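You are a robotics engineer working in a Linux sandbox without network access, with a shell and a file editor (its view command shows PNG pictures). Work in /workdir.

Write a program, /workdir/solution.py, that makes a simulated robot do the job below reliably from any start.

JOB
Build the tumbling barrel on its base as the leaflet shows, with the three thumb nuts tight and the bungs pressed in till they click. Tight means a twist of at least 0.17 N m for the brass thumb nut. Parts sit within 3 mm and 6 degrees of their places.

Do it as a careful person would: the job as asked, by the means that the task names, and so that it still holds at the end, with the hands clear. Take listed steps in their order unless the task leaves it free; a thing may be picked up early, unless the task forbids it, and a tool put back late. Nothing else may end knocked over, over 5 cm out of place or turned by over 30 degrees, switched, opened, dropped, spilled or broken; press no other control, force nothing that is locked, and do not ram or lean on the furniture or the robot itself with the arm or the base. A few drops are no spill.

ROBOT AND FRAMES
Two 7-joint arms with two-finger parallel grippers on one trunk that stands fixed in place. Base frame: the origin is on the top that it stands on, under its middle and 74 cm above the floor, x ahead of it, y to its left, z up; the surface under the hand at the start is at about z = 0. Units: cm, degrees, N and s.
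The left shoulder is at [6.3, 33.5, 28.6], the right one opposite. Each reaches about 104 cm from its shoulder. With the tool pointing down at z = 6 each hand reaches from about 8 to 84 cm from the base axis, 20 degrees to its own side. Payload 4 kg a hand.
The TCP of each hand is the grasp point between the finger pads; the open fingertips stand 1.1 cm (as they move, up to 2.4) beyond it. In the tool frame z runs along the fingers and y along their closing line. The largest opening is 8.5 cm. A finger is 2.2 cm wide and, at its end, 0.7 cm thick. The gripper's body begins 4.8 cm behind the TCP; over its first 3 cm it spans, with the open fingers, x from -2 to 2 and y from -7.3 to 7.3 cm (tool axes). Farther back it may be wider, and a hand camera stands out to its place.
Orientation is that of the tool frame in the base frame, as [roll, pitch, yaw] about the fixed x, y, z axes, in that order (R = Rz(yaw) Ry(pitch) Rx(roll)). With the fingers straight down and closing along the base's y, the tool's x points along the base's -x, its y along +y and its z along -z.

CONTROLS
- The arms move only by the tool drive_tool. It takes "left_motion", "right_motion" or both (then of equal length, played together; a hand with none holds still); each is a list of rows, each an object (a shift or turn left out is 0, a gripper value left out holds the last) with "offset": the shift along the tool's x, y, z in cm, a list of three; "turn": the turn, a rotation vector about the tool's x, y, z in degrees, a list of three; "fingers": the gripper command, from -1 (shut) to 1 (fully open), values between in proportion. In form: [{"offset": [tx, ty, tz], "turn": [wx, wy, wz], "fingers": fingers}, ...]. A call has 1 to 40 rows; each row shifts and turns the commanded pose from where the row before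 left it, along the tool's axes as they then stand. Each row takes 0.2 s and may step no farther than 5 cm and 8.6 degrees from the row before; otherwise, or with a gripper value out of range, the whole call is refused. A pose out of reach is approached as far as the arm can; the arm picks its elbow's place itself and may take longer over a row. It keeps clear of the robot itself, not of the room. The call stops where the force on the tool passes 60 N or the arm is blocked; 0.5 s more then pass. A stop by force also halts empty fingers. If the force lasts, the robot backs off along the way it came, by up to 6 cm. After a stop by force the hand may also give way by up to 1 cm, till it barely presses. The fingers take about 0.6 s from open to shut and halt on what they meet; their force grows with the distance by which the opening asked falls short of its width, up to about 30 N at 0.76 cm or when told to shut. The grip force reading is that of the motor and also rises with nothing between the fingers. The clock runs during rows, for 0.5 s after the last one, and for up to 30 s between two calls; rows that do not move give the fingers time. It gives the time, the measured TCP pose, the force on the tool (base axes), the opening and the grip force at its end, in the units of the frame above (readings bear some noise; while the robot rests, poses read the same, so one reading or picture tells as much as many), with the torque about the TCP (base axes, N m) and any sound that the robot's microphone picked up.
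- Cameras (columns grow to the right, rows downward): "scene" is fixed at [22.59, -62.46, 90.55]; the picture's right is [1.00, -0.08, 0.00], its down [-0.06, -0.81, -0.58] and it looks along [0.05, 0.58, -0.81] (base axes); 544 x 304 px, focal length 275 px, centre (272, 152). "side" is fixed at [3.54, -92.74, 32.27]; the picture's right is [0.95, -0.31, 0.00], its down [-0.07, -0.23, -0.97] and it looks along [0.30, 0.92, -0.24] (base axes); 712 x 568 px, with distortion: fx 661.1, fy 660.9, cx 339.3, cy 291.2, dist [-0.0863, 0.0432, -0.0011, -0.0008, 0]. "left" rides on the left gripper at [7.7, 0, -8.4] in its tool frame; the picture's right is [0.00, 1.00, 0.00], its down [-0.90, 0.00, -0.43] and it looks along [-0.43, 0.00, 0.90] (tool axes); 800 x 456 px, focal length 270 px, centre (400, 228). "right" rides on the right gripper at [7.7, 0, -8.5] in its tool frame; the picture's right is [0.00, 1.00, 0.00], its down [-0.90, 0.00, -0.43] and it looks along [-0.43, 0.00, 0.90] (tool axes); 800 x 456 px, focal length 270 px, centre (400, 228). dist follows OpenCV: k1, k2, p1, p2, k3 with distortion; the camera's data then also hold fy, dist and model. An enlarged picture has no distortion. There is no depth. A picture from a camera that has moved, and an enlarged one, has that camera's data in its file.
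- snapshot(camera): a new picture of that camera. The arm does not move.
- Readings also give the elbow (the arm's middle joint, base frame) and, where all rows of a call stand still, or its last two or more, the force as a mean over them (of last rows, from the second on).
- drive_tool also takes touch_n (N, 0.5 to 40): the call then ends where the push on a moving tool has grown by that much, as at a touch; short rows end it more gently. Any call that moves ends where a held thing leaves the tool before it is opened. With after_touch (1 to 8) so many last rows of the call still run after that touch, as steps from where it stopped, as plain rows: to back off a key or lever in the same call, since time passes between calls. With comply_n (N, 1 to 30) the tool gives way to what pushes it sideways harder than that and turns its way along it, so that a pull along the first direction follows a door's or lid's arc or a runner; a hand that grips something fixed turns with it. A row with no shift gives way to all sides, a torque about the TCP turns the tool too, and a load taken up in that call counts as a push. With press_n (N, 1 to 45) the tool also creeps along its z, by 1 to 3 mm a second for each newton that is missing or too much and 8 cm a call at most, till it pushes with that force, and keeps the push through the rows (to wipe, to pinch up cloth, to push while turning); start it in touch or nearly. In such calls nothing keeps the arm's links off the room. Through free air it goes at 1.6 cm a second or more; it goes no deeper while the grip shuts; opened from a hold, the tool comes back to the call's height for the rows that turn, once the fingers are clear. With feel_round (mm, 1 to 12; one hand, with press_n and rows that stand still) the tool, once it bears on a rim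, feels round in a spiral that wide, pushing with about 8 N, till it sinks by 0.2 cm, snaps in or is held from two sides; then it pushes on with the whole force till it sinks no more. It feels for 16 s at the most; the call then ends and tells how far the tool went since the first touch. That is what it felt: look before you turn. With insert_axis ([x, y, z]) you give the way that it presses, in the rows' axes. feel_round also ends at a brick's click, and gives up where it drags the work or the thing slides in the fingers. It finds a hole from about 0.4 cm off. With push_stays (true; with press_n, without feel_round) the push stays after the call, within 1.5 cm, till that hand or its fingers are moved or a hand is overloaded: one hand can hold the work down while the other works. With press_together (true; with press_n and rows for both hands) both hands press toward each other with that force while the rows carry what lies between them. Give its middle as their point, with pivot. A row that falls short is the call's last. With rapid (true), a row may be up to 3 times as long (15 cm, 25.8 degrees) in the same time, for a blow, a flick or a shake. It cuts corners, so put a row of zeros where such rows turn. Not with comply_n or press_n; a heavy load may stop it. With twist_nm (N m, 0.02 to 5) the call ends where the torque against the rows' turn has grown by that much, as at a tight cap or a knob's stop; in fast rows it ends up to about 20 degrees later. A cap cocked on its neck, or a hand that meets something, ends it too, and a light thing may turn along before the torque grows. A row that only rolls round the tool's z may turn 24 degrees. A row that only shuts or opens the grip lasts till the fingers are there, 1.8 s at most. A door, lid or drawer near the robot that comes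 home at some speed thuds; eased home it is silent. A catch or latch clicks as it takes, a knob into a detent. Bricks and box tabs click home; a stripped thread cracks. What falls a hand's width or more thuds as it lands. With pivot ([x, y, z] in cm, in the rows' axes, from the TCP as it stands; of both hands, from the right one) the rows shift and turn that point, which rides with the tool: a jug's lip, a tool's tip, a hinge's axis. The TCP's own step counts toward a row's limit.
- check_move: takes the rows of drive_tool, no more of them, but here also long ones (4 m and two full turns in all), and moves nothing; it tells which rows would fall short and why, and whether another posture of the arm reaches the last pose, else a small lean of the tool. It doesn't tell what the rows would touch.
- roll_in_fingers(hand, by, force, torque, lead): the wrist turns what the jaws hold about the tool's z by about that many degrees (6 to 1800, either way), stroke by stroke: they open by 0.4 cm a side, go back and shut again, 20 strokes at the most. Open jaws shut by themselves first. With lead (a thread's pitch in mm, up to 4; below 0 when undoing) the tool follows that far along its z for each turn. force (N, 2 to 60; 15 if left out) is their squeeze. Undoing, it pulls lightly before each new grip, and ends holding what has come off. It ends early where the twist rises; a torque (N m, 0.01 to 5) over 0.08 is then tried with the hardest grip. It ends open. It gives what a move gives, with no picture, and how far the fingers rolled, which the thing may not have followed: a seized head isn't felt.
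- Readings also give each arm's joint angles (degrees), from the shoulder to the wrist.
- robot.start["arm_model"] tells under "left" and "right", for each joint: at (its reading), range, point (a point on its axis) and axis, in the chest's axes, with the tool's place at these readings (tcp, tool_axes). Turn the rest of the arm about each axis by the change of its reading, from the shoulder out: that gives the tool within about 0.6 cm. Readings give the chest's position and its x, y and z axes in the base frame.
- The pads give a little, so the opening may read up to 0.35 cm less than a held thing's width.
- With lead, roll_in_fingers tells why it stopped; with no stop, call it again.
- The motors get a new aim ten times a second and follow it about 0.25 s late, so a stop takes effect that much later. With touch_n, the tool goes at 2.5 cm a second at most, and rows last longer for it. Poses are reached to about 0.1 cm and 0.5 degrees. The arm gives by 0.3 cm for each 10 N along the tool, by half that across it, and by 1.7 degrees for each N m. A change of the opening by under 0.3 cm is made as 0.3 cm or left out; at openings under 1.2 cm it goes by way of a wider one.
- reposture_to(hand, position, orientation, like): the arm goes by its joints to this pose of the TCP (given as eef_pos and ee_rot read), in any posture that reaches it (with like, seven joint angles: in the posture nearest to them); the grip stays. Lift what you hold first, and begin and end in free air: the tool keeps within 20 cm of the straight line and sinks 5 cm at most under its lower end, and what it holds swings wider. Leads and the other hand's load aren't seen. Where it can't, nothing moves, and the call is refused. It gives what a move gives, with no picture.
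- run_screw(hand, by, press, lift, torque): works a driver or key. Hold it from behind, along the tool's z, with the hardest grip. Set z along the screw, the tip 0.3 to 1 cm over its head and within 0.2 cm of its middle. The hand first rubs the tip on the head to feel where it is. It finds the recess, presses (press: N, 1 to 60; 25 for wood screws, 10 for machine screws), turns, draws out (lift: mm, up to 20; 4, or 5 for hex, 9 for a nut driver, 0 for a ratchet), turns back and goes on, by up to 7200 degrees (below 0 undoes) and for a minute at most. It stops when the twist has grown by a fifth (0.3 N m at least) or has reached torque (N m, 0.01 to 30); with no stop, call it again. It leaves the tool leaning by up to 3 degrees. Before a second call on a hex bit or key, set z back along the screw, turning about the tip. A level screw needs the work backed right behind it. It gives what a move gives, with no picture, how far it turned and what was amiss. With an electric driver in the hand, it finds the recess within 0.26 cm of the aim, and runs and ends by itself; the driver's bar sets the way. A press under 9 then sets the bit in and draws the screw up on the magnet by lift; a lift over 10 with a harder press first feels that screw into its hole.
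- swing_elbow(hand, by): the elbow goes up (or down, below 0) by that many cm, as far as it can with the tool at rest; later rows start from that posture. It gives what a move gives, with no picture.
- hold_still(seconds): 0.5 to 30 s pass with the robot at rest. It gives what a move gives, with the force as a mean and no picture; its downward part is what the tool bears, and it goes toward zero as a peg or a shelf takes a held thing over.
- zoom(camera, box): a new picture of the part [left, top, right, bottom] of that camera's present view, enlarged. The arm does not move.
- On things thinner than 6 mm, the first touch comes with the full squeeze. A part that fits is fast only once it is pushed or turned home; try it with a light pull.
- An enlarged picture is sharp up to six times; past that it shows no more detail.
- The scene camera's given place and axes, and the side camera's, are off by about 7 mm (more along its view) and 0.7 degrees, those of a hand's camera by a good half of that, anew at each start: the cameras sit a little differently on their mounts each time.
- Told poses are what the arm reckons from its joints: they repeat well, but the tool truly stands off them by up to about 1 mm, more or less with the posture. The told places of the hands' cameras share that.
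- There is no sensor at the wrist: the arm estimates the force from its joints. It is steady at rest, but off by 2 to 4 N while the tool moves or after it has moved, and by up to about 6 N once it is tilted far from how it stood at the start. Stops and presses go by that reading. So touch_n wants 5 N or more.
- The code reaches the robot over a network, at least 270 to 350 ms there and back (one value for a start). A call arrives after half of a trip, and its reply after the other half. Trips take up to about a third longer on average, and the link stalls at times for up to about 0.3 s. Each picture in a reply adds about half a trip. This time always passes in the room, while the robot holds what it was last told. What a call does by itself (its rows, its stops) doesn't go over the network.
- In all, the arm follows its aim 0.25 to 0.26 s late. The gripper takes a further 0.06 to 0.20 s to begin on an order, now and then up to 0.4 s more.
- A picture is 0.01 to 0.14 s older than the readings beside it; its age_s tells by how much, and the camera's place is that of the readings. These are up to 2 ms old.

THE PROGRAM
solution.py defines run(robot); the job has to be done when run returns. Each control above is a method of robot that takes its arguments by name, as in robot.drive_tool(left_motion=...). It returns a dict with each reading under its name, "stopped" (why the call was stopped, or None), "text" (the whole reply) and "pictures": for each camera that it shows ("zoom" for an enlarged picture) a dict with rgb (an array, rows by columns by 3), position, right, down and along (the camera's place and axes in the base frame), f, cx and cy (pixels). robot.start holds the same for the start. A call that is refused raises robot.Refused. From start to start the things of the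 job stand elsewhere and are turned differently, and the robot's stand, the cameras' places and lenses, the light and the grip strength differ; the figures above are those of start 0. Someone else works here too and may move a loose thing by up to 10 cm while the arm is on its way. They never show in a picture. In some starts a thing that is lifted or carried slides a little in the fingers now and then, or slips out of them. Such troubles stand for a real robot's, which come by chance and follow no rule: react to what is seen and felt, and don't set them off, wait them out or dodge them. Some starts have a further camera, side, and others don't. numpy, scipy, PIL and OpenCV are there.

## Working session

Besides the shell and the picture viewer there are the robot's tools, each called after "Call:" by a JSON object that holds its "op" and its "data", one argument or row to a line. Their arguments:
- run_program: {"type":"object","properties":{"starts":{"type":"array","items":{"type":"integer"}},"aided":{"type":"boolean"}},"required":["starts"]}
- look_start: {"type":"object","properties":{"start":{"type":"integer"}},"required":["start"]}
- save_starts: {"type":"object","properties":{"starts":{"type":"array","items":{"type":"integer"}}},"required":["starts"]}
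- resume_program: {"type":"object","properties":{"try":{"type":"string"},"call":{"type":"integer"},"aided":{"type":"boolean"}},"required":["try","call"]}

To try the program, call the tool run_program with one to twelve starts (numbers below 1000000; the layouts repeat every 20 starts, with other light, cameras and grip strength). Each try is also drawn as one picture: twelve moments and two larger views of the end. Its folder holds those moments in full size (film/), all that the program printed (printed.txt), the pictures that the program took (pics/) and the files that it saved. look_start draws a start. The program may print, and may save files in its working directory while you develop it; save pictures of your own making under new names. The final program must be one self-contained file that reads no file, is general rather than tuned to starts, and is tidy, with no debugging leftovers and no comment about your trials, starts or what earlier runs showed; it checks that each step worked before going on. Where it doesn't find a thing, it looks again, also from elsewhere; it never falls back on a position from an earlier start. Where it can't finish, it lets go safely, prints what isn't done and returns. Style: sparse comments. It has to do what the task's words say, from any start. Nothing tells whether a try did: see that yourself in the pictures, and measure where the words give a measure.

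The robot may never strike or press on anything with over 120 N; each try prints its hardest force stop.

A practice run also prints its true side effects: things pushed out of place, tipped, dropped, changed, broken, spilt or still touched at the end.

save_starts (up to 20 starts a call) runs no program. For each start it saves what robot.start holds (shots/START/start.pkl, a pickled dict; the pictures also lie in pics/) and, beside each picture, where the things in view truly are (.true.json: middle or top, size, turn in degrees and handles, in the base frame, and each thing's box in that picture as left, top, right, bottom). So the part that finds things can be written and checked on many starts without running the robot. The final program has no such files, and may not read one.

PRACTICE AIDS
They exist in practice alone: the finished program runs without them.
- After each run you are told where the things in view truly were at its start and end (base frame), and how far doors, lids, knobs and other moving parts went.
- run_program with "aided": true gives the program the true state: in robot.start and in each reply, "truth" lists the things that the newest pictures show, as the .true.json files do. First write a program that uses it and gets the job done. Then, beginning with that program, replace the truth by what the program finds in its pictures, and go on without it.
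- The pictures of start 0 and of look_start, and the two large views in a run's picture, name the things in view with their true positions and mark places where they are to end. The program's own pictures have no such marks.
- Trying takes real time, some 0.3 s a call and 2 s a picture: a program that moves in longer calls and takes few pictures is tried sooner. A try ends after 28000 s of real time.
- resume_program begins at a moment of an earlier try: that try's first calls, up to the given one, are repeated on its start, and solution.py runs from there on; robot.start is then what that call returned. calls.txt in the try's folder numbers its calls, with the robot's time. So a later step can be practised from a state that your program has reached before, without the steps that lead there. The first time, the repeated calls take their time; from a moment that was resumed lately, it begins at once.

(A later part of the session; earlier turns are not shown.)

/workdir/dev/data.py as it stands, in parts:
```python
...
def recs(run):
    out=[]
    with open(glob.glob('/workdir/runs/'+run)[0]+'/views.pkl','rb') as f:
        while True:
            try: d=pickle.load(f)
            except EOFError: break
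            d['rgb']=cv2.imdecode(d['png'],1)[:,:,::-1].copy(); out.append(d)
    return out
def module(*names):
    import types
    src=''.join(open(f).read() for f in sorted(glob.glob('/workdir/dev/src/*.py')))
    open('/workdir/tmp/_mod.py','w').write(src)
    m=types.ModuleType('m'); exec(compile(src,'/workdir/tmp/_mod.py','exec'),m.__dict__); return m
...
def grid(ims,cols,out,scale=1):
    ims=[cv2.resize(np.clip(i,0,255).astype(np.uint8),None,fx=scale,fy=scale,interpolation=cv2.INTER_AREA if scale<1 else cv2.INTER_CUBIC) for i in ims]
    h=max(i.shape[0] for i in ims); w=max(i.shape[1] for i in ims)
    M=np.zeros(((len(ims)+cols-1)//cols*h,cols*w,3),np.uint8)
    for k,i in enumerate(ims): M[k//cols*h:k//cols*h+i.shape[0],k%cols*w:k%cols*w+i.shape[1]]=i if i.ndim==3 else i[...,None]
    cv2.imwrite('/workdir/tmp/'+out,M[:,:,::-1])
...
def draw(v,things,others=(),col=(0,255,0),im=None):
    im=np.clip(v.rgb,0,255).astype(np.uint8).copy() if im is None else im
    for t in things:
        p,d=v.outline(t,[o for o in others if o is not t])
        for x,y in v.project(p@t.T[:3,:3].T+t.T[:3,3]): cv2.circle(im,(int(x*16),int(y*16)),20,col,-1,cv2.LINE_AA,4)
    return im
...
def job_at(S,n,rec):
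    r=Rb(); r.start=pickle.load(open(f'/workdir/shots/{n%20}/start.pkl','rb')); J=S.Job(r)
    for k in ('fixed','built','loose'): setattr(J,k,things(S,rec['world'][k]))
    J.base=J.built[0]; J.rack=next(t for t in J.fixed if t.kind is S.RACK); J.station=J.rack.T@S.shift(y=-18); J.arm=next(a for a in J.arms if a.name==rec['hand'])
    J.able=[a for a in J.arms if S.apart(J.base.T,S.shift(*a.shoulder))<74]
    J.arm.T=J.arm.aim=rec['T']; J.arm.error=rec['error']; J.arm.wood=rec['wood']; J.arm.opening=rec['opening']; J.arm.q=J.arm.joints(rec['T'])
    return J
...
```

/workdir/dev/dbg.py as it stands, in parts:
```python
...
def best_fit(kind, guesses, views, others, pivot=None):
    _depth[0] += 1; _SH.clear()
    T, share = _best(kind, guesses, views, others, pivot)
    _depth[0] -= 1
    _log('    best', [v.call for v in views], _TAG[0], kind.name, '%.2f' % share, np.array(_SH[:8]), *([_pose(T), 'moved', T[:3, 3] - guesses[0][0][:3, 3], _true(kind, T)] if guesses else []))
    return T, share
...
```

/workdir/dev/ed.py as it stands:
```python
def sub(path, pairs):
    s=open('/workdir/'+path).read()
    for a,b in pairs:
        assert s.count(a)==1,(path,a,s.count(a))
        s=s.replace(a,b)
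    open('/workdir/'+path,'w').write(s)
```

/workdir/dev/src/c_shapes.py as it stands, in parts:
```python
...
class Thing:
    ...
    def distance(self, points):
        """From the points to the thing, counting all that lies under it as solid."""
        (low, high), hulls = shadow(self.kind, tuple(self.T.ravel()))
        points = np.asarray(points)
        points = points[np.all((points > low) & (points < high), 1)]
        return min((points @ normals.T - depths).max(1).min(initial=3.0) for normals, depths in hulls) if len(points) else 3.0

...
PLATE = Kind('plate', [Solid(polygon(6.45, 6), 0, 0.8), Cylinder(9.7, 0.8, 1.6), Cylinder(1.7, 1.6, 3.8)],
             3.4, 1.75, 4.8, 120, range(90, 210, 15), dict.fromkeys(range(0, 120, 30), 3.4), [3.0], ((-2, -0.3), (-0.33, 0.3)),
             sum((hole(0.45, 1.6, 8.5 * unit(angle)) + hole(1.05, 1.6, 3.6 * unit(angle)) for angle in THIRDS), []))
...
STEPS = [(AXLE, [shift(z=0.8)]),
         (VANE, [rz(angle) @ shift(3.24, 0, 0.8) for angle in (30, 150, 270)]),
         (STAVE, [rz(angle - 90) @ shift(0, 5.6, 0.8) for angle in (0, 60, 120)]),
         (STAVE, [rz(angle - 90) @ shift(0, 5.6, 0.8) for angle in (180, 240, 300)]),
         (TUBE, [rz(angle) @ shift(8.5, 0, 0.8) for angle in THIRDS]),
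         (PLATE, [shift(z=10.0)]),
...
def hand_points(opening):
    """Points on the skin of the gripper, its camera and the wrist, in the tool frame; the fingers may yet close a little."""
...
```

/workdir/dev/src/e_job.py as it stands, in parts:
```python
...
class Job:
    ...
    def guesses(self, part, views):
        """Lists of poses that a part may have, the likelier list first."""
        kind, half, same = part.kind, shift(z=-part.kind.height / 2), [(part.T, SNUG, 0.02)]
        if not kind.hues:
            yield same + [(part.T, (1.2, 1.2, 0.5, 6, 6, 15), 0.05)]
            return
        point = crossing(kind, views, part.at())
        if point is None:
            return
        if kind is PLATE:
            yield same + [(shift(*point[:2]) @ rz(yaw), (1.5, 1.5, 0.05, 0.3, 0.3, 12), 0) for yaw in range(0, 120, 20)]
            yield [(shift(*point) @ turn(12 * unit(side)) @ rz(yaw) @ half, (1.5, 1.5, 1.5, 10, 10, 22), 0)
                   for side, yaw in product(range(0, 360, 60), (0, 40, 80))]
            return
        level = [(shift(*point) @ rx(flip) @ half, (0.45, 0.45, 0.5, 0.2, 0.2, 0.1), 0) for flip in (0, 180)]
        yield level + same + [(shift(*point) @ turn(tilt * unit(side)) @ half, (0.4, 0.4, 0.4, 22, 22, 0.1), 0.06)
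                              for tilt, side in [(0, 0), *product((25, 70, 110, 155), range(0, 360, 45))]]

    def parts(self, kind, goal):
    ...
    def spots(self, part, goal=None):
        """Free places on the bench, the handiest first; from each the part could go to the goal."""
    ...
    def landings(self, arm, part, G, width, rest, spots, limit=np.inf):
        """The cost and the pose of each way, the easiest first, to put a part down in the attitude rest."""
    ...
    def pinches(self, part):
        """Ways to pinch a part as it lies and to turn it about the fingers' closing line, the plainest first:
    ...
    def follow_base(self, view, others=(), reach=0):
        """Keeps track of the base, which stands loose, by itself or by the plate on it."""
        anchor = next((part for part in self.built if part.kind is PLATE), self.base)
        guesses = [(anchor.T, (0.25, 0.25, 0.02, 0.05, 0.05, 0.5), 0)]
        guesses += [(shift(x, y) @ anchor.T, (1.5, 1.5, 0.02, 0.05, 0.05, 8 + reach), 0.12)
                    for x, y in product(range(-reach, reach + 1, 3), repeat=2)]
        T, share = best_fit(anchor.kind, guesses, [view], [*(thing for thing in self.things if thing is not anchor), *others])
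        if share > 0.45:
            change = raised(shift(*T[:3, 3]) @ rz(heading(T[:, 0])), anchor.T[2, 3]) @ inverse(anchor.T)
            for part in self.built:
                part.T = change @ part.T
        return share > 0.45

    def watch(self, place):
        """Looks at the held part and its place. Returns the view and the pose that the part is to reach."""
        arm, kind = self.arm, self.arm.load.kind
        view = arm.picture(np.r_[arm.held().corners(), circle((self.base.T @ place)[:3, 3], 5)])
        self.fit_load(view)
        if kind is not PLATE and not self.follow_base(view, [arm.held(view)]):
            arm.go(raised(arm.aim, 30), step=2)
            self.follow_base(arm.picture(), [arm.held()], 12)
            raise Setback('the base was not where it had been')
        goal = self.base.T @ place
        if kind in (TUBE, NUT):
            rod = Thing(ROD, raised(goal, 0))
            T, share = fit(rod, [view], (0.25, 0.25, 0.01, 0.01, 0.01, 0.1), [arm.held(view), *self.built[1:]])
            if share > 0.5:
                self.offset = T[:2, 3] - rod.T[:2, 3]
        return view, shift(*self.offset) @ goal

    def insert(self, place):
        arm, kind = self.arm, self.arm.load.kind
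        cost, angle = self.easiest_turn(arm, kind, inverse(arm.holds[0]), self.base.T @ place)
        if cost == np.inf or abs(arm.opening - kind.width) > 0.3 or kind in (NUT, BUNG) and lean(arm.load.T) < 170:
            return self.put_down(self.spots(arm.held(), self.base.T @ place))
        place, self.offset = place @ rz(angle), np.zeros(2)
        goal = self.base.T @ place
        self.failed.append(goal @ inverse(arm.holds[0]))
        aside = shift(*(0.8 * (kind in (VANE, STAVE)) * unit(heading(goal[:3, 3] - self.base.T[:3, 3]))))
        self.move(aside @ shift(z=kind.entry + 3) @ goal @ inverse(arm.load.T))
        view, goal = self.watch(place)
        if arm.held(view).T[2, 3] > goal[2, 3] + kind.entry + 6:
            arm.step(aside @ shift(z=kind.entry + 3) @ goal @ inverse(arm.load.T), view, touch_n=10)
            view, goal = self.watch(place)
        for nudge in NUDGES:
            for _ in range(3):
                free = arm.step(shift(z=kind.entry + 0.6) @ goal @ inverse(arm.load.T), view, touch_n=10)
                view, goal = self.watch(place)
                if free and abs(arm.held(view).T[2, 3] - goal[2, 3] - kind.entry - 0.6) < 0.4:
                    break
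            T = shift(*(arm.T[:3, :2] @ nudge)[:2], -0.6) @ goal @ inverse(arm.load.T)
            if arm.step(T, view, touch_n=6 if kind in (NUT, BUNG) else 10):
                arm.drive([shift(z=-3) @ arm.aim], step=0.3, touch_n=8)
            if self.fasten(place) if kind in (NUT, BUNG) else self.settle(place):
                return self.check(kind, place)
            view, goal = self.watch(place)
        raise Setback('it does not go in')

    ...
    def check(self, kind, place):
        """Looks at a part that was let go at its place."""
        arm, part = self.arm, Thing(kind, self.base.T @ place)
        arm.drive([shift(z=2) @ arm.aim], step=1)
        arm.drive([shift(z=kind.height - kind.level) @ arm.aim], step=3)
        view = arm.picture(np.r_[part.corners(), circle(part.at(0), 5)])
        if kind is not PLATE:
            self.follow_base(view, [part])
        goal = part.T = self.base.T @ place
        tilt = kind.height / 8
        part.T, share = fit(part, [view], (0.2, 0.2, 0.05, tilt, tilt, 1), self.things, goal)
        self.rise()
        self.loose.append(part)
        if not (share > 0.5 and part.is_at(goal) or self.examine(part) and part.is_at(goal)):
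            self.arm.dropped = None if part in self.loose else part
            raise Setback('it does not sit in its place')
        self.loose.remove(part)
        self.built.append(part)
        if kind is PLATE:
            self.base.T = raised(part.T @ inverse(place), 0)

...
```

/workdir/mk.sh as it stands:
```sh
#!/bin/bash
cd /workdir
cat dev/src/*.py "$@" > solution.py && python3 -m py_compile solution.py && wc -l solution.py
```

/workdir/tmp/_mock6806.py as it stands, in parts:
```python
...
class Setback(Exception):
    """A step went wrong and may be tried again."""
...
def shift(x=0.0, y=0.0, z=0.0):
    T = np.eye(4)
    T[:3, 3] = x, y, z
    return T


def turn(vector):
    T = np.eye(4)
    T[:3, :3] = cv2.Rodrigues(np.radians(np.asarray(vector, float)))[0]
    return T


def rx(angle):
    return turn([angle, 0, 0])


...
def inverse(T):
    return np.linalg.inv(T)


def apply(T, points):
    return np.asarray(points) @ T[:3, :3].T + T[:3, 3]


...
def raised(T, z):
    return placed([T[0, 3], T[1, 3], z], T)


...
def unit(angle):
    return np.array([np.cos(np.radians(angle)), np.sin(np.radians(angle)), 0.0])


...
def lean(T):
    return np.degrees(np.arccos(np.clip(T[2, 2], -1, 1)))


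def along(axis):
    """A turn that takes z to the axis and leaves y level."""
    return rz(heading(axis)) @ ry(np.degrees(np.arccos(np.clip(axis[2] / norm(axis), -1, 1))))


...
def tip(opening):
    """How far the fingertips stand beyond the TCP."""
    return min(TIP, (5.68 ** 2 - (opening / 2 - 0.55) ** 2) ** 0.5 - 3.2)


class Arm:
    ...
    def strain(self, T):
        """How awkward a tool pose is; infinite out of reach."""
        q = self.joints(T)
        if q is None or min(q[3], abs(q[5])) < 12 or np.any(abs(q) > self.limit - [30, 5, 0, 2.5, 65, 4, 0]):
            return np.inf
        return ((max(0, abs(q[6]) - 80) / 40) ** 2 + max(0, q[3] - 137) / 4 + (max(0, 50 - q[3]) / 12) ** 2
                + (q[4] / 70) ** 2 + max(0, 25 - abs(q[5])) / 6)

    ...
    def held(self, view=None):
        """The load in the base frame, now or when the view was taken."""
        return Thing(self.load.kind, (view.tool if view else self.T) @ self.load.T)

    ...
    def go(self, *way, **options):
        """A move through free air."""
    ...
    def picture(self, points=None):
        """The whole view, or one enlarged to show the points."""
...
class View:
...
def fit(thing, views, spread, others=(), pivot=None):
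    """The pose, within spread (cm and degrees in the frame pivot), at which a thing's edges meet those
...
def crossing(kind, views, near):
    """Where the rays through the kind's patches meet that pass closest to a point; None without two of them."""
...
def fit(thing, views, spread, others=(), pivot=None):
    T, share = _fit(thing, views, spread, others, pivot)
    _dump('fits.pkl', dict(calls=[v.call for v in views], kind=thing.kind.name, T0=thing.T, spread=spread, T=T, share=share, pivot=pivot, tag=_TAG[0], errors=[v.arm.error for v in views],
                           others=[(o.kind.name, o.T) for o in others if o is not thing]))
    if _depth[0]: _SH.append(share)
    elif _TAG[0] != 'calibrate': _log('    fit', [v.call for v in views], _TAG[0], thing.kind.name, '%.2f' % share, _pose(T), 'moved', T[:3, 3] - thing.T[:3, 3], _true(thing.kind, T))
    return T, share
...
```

```bash
cd /workdir && grep -v '^  #' runs/mock_4/log.txt | grep -B4 -A1 "base was not" | cut -c1-190 | head -24;  grep -v '^  #' runs/mock_3/log.txt | awk '/DROPPED nut/{f=1} f' | cut -c1-190 | grep -v "watch\|fit \[" | head -30; grep -h "best .* \(watch\|check\) base" runs/024_start{57,59,63,67,68}/log.txt | awk '{print $5}' | sort | head -5
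```

```text
> settle [-7.36 -4.25  0.8 ] yaw -30.0 lean 0.0 cpu 130
    best [476] watch tube 0.78 [0.78] [ 24.1  -29.23   0.79] yaw -30.3 lean 0.1 moved [-0.02  0.04  0.01] ERR [0.02 0.07 0.02] tilt 0
    best [476] watch base 0.00 [0. 0.] [ 31.47 -25.02   0.  ] yaw -0.3 lean 0.0 moved [0. 0. 0.] 
    best [478] watch base 0.86 [0.86 0.06 0.05 0.06 0.04 0.06 0.07 0.07] [ 31.47 -25.05   0.  ] yaw -0.2 lean 0.0 moved [ 0.   -0.03  0.  ] 
!!! watch Setback the base was not where it had been
!!! settle Setback the base was not where it had been
!!! insert Setback the base was not where it had been
> insert [-7.36 -4.25  0.8 ] yaw -150.0 lean 0.0 cpu 134
--
> settle [-7.36 -4.25  0.8 ] yaw -45.0 lean 0.0 cpu 135
    best [484] watch tube 0.85 [0.85] [ 24.11 -29.23   0.79] yaw -45.5 lean 0.2 moved [-0.01  0.04  0.  ] ERR [0.03 0.06 0.02] tilt 0
    best [484] watch base 0.00 [0. 0.] [ 31.47 -25.02   0.  ] yaw -0.5 lean 0.0 moved [0. 0. 0.] 
    best [486] watch base 0.83 [0.83 0.04 0.06 0.05 0.05 0.05 0.1  0.07] [ 31.46 -25.03   0.  ] yaw -0.3 lean 0.0 moved [-0.01 -0.02  0.  ] 
!!! watch Setback the base was not where it had been
!!! settle Setback the base was not where it had been
!!! insert Setback the base was not where it had been
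> insert [-7.36 -4.25  0.8 ] yaw -150.0 lean 0.0 cpu 139
--
> settle [-7.36 -4.25  0.8 ] yaw -30.0 lean 0.0 cpu 140
    best [492] watch tube 0.77 [0.77] [ 24.09 -29.24   0.79] yaw -30.3 lean 0.1 moved [-0.02  0.04  0.01] ERR [0.01 0.06 0.02] tilt 0
    best [492] watch base 0.00 [0. 0.] [ 31.47 -25.02   0.  ] yaw -0.3 lean 0.0 moved [0. 0. 0.] 
    best [494] watch base 0.85 [0.85 0.06 0.04 0.04 0.05 0.07 0.1  0.07] [ 31.47 -25.04   0.  ] yaw -0.2 lean 0.0 moved [ 0.   -0.03  0.  ] 
!!! watch Setback the base was not where it had been
!!! settle Setback the base was not where it had been
DROPPED nut [ 46.43 -31.45   1.25] [-0.37  0.93  0.  ]
!!! insert Setback it slipped out of the fingers
> search nut [ 50.26 -31.63   4.  ] cpu 98
> examine nut [ 46.29 -31.23  -0.  ] yaw 0.0 lean 0.0 cpu 98
    best [398, 400] examine nut 0.44 [0.17 0.21 0.23 0.24 0.24 0.27 0.25 0.24] [ 46.62 -31.97   1.41] yaw 16.2 lean 75.4 moved [ 0.2  -0.66  0.59] ERR [-0.02  0.17  0.35] tilt 90
    best [398, 400, 402] examine nut 0.31 [0.2  0.18 0.22 0.22 0.21 0.24 0.21 0.23] [ 46.76 -32.14   1.63] yaw 36.3 lean 99.8 moved [ 0.4  -0.83  0.96] ERR [ 0.02 -0.02  0.25] tilt 90
    best [398, 400, 402, 404] examine nut 0.26 [0.2  0.19 0.2  0.21 0.21 0.23 0.19 0.24] [ 46.77 -32.11   1.64] yaw 38.8 lean 101.4 moved [ 0.4  -0.79  0.95] ERR [0.02 0.   0.24] tilt 90
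  -> examine False cpu 111
> search nut [ 55.51 -33.98   4.12] cpu 111
> examine nut [ 46.29 -31.39  -0.  ] yaw 0.0 lean 0.0 cpu 111
    best [408, 410] examine nut 0.39 [0.16 0.2  0.24 0.26 0.21 0.26 0.21 0.24] [ 46.79 -32.11   1.71] yaw 33.1 lean 97.3 moved [ 0.36 -0.79  0.89] ERR [0.05 0.02 0.36] tilt 90
    best [408, 410, 412] examine nut 0.31 [0.19 0.19 0.19 0.25 0.27 0.29 0.22 0.24] [ 46.22 -30.46   1.95] yaw 11.7 lean 110.7 moved [-0.16  0.86  1.22] ERR [-0.05  0.31  0.43] tilt 90
    best [408, 410, 412, 414] examine nut 0.64 [0.18 0.19 0.19 0.2  0.27 0.24 0.2  0.21] [ 46.7  -32.15   1.37] yaw 21.7 lean 90.4 moved [ 0.33 -0.83  0.66] ERR [-0.01 -0.    0.11] tilt 90
  -> examine True cpu 122
> restage nut [ 46.7  -32.15   1.37] yaw -68.3 lean 90.4 [31.47 -1.5  11.6 ] yaw 89.9 lean 0.0 cpu 122
  -> restage False cpu 123
> examine nut [ 42.99 -52.06   0.  ] yaw 0.0 lean 0.0 cpu 123
    best [417, 419] examine nut 0.83 [0.83 0.36 0.83 0.84 0.84 0.83 0.83 0.83] [ 42.9  -52.1    0.18] yaw 0.0 lean 0.0 moved [-0.   0.  -0.2] ERR [-0.    0.    0.18] tilt 0
  -> examine True cpu 126
> take nut [ 42.9  -52.1    0.18] yaw 157.2 lean 0.0 right [-0.   -0.    2.93] yaw 135.0 lean 180.0  cpu 126
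> insert [ 0.   8.5 11.6] yaw 90.0 lean 0.0 cpu 127
> fasten [ 0.   8.5 11.6] yaw -15.0 lean 0.0 cpu 128
> check nut [ 0.   8.5 11.6] yaw -15.0 lean 0.0 cpu 128
    best [440] check plate 0.78 [0.78 0.77] [ 31.33 -10.03  10.06] yaw -120.2 lean 0.0 moved [-0.13  0.13  0.  ] ERR [-0.09  0.04  0.02] tilt 0
===== mount nut [-7.36 -4.25 11.6 ] yaw -150.0 lean 0.0 cpu 129
> examine nut [ 39.44 -32.68   0.  ] yaw 0.0 lean 0.0 cpu 129
    best [444, 446] examine nut 0.83 [0.83 0.33 0.83 0.83 0.83 0.82 0.84 0.83] [ 39.4  -32.7    0.18] yaw 0.0 lean 0.0 moved [ 0.   0.  -0.2] ERR [-0.   -0.    0.18] tilt 0
  -> examine True cpu 132
> take nut [ 39.4  -32.7    0.18] yaw -175.3 lean 0.0 right [-0.   -0.    2.93] yaw 165.0 lean 180.0  cpu 132
> insert [-7.36 -4.25 11.6 ] yaw -150.0 lean 0.0 cpu 132
0.54
0.56
0.56
0.57
0.57
```

```bash
cd /workdir && cat > dev/p3.py <<'E'
import sys; sys.path.insert(0,'/workdir/dev')
from data import *
S=module(); R={d['call']:d for d in recs('mock_3')}
J=job_at(S,3,R[398]); vs=[S.View(J.arm,R[c]) for c in (398,400,402,404)]
print([t for t in R[398]['truth'] if t['name']=='nut'])
for k in (2,3,4): print(S.crossing(S.NUT,vs[:k],np.array([46.29,-31.23,.75])))
T=S.shift(46.43,-31.45,1.25)@S.along(np.array([-.37,.93,0]))@S.shift(z=-.75)
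print(S.fit(S.Thing(S.NUT,T),vs[:2],S.SNUG,J.things))
grid([draw(v,[S.Thing(S.NUT,T)]) for v in vs],2,'a.png',.7)
J=job_at(S,3,R[415]); part=[p for p in J.loose if p.kind is S.NUT and S.lean(p.T)>50][0]; goal=J.base.T@S.STEPS[6][1][0]
sp=J.spots(part,goal); print(np.array([s[:2,3] for s in sp]))
for cost,Rr,w,rest in J.pinches(part)[:10]:
    for arm in J.able:
        F=part.T@S.shift(z=.95)@Rr; T=S.shift(z=abs(F[2,2])+.8*abs(F[2,0])-.55)@F@S.shift(z=1-S.tip(w)); P=S.apply(T,S.hand_points(w+1.1))
        print('%.1f'%cost,w,arm.name,'lean %.0f'%S.lean(T),'low %.2f'%P[:,2].min(),'strain %.1f %.1f'%(arm.strain(T),arm.strain(S.shift(z=12)@T)),[(t.kind.name,round(float(t.distance(P)),2)) for t in J.things if t.distance(P)<.5], len(list(J.landings(arm,part,S.inverse(part.T)@T,w,rest,sp))))
E
python3 dev/p3.py
```

```text
[{'name': 'nut', 'centre': [46.43, -31.45, 1.25], 'tilt': 90}, {'name': 'nut', 'centre': [39.4, -32.7, 0.75], 'tilt': 0}, {'name': 'nut', 'centre': [42.9, -52.1, 0.75], 'tilt': 0}]
[ 46.43 -31.31   1.57]
[ 46.36 -31.31   1.42]
[ 46.37 -31.32   1.44]
(array([[ -0.01,  -0.93,  -0.37,  46.7 ],
       [ -0.01,  -0.37,   0.93, -32.14],
       [ -1.  ,   0.01,  -0.  ,   1.41],
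       [  0.  ,   0.  ,   0.  ,   1.  ]]), np.float64(0.7597692054862242))
[[ 51.52 -39.99]
 [ 59.52 -39.99]
 [ 51.52 -47.99]
 [ 59.52 -47.99]
 [ 51.53 -55.99]
 [ 59.53 -55.99]
 [ 43.53 -59.99]]
3.6 2.5 right lean 150 low 0.84 strain 3.6 1.6 [('leaflet', -0.34), ('fittings', 0.34)] 0
3.6 2.5 left lean 150 low 0.84 strain 0.8 0.0 [('leaflet', -0.34), ('fittings', 0.34)] 0
3.6 2.5 right lean 150 low 0.84 strain 0.7 0.3 [('leaflet', -0.34), ('fittings', 0.34)] 0
3.6 2.5 left lean 150 low 0.84 strain 3.9 3.9 [('leaflet', -0.34), ('fittings', 0.34)] 0
3.9 2.5 right lean 135 low 0.85 strain 5.2 3.2 [('leaflet', -0.45), ('fittings', 0.35)] 0
3.9 2.5 left lean 135 low 0.85 strain inf inf [('leaflet', -0.45), ('fittings', 0.35)] 0
3.9 2.5 right lean 135 low 0.85 strain 0.9 0.6 [('leaflet', -0.45), ('fittings', 0.35), ('plate', -0.88)] 0
3.9 2.5 left lean 135 low 0.85 strain inf inf [('leaflet', -0.45), ('fittings', 0.35), ('plate', -0.88)] 0
4.2 2.5 right lean 165 low 0.83 strain 1.1 0.3 [('leaflet', -0.38), ('fittings', 0.33)] 0
4.2 2.5 left lean 165 low 0.83 strain 0.1 0.9 [('leaflet', -0.38), ('fittings', 0.33)] 0
4.2 2.5 right lean 165 low 0.83 strain 0.3 0.1 [('leaflet', -0.38), ('fittings', 0.33)] 0
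4.2 2.5 left lean 165 low 0.83 strain 4.7 5.7 [('leaflet', -0.38), ('fittings', 0.33)] 0
5.0 2.5 right lean 120 low -1.95 strain 0.9 0.7 [('leaflet', -0.59), ('fittings', 0.25), ('base', 0.19), ('stave', 0.25), ('stave', 0.01), ('tube', 0.47), ('plate', -3.03), ('bung', 0.4)] 0
5.0 2.5 left lean 120 low -1.95 strain inf inf [('leaflet', -0.59), ('fittings', 0.25), ('base', 0.19), ('stave', 0.25), ('stave', 0.01), ('tube', 0.47), ('plate', -3.03), ('bung', 0.4)] 0
5.0 2.5 right lean 120 low 0.75 strain 6.2 4.5 [('leaflet', -0.59), ('fittings', 0.25), ('stave', 0.25), ('stave', 0.01), ('tube', 0.47), ('plate', -3.03)] 0
5.0 2.5 left lean 120 low 0.75 strain inf inf [('leaflet', -0.59), ('fittings', 0.25), ('stave', 0.25), ('stave', 0.01), ('tube', 0.47), ('plate', -3.03)] 0
6.4 2.5 right lean 146 low 0.19 strain 6.3 4.1 [('leaflet', -0.09), ('fittings', -0.17), ('nut', 0.17)] 0
6.4 2.5 left lean 146 low 0.19 strain 1.6 0.1 [('leaflet', -0.09), ('fittings', -0.17), ('nut', 0.17)] 0
6.4 2.5 right lean 146 low 0.19 strain 1.4 0.8 [('leaflet', -0.97), ('nut', 0.17)] 0
6.4 2.5 left lean 146 low 0.19 strain 0.4 0.2 [('leaflet', -0.97), ('nut', 0.17)] 0
```

View /workdir/tmp/a.png

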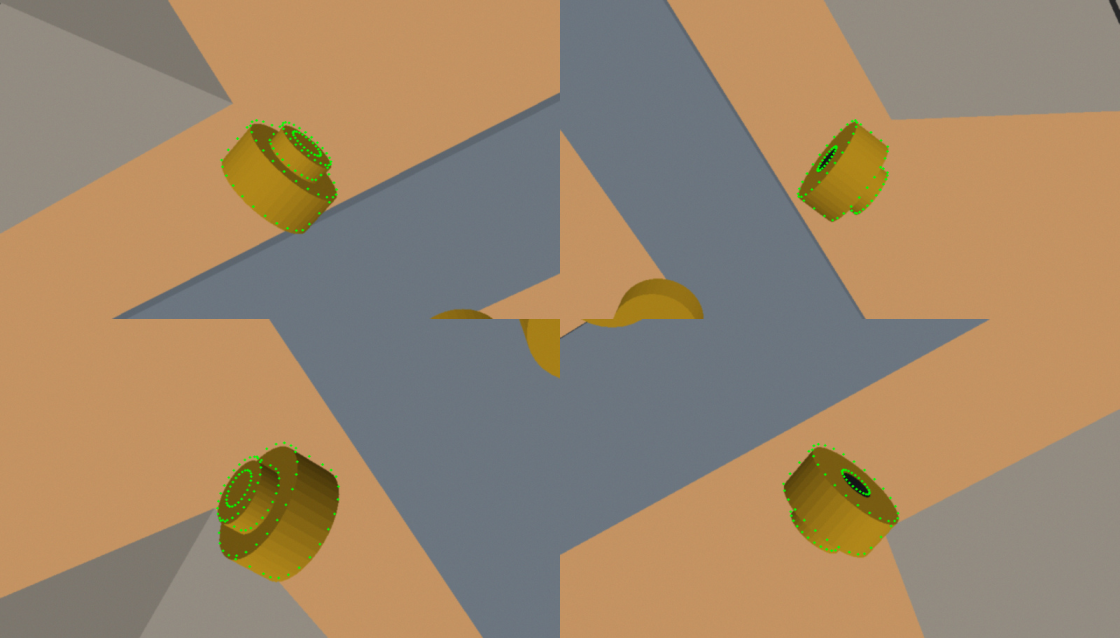

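```bash
cd /workdir && python3 - <<'E'
import sys; sys.path.insert(0,'dev')
from ed import sub
sub('dev/src/e_job.py',[
("""        level = [(shift(*point) @ rx(flip) @ half, (0.45, 0.45, 0.5, 0.2, 0.2, 0.1), 0) for flip in (0, 180)]
        yield level + same + [(shift(*point) @ turn(tilt * unit(side)) @ half, (0.4, 0.4, 0.4, 22, 22, 0.1), 0.06)
                              for tilt, side in [(0, 0), *product((25, 70, 110, 155), range(0, 360, 45))]]
""","""        yield same + [(shift(*point) @ rx(flip) @ half, (0.45, 0.45, 0.5, tilt, tilt, 0.1), tilt / 400)
                      for flip, tilt in product((0, 180), (0.2, 22))]
        yield [(shift(*point) @ turn(tilt * unit(side)) @ half, (0.35, 0.35, 0.35, 14, 14, 0.1), 0)
               for tilt, side in product((20, 40, 62, 90, 112, 158), range(0, 360, 30))]
"""),
("""        return share > 0.45

""","""        self.base.doubted = 0 < share < 0.35

"""),
("""        if kind is not PLATE and not self.follow_base(view, [arm.held(view)]):
            arm.go(raised(arm.aim, 30), step=2)
            self.follow_base(arm.picture(), [arm.held()], 12)
            raise Setback('the base was not where it had been')
""","""        if kind is not PLATE:
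            self.follow_base(view, [arm.held(view)])
"""),
("""        view, goal = self.watch(place)
        if arm.held(view).T[2, 3] > goal[2, 3] + kind.entry + 6:
""","""        view, goal = self.watch(place)
        if self.base.doubted and kind is not PLATE:
            arm.go(raised(arm.aim, max(arm.aim[2, 3], 30)))
            self.follow_base(arm.picture(), [arm.held()], 12)
            raise Setback('the base has moved')
        if arm.held(view).T[2, 3] > goal[2, 3] + kind.entry + 6:
"""),
])
E
cat > dev/p4.py <<'E'
import sys,time; sys.path.insert(0,'/workdir/dev')
from data import *
S=module()
def one(run,n,calls,kind,p):
    R={d['call']:d for d in recs(run)}; J=job_at(S,n,R[calls[0]]); vs=[]
    for c in calls: J.arm.opening=R[c]['opening']; vs.append(S.View(J.arm,R[c]))
    for g in J.guesses(S.Thing(kind,S.shift(*p)),vs):
        t=time.time(); T,s=S.best_fit(kind,g,vs,J.things); print(run,len(g),'%.2f'%s,T[:3,3],'%.0f'%S.lean(T),'%.1fs'%(time.time()-t))
one('mock_3',3,(398,400),S.NUT,(46.29,-31.23,0)); one('mock_3',3,(408,410),S.NUT,(46.29,-31.23,0)); one('024_start57',57,(362,364),S.NUT,(50.42,-38.49,0)); one('024_start57',57,(334,336),S.NUT,(47.19,-27.15,0))
E
python3 dev/p4.py; ./mk.sh dev/dbg.py
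```

```text
mock_3 5 0.20 [ 46.41 -31.18   2.14] 180 0.6s
mock_3 72 0.76 [ 46.7  -32.14   1.41] 90 4.4s
mock_3 5 0.25 [ 46.22 -31.37   0.78] 20 0.6s
mock_3 72 0.76 [ 46.7  -32.14   1.41] 90 4.7s
024_start57 5 0.45 [ 50.77 -38.06   0.12] 23 0.6s
024_start57 72 0.67 [ 50.31 -38.2    0.37] 41 4.3s
024_start57 5 0.74 [ 47.26 -26.91   0.27] 2 0.6s
024_start57 72 0.76 [ 47.29 -26.9    0.29] 3 4.0s
1552 solution.py
```

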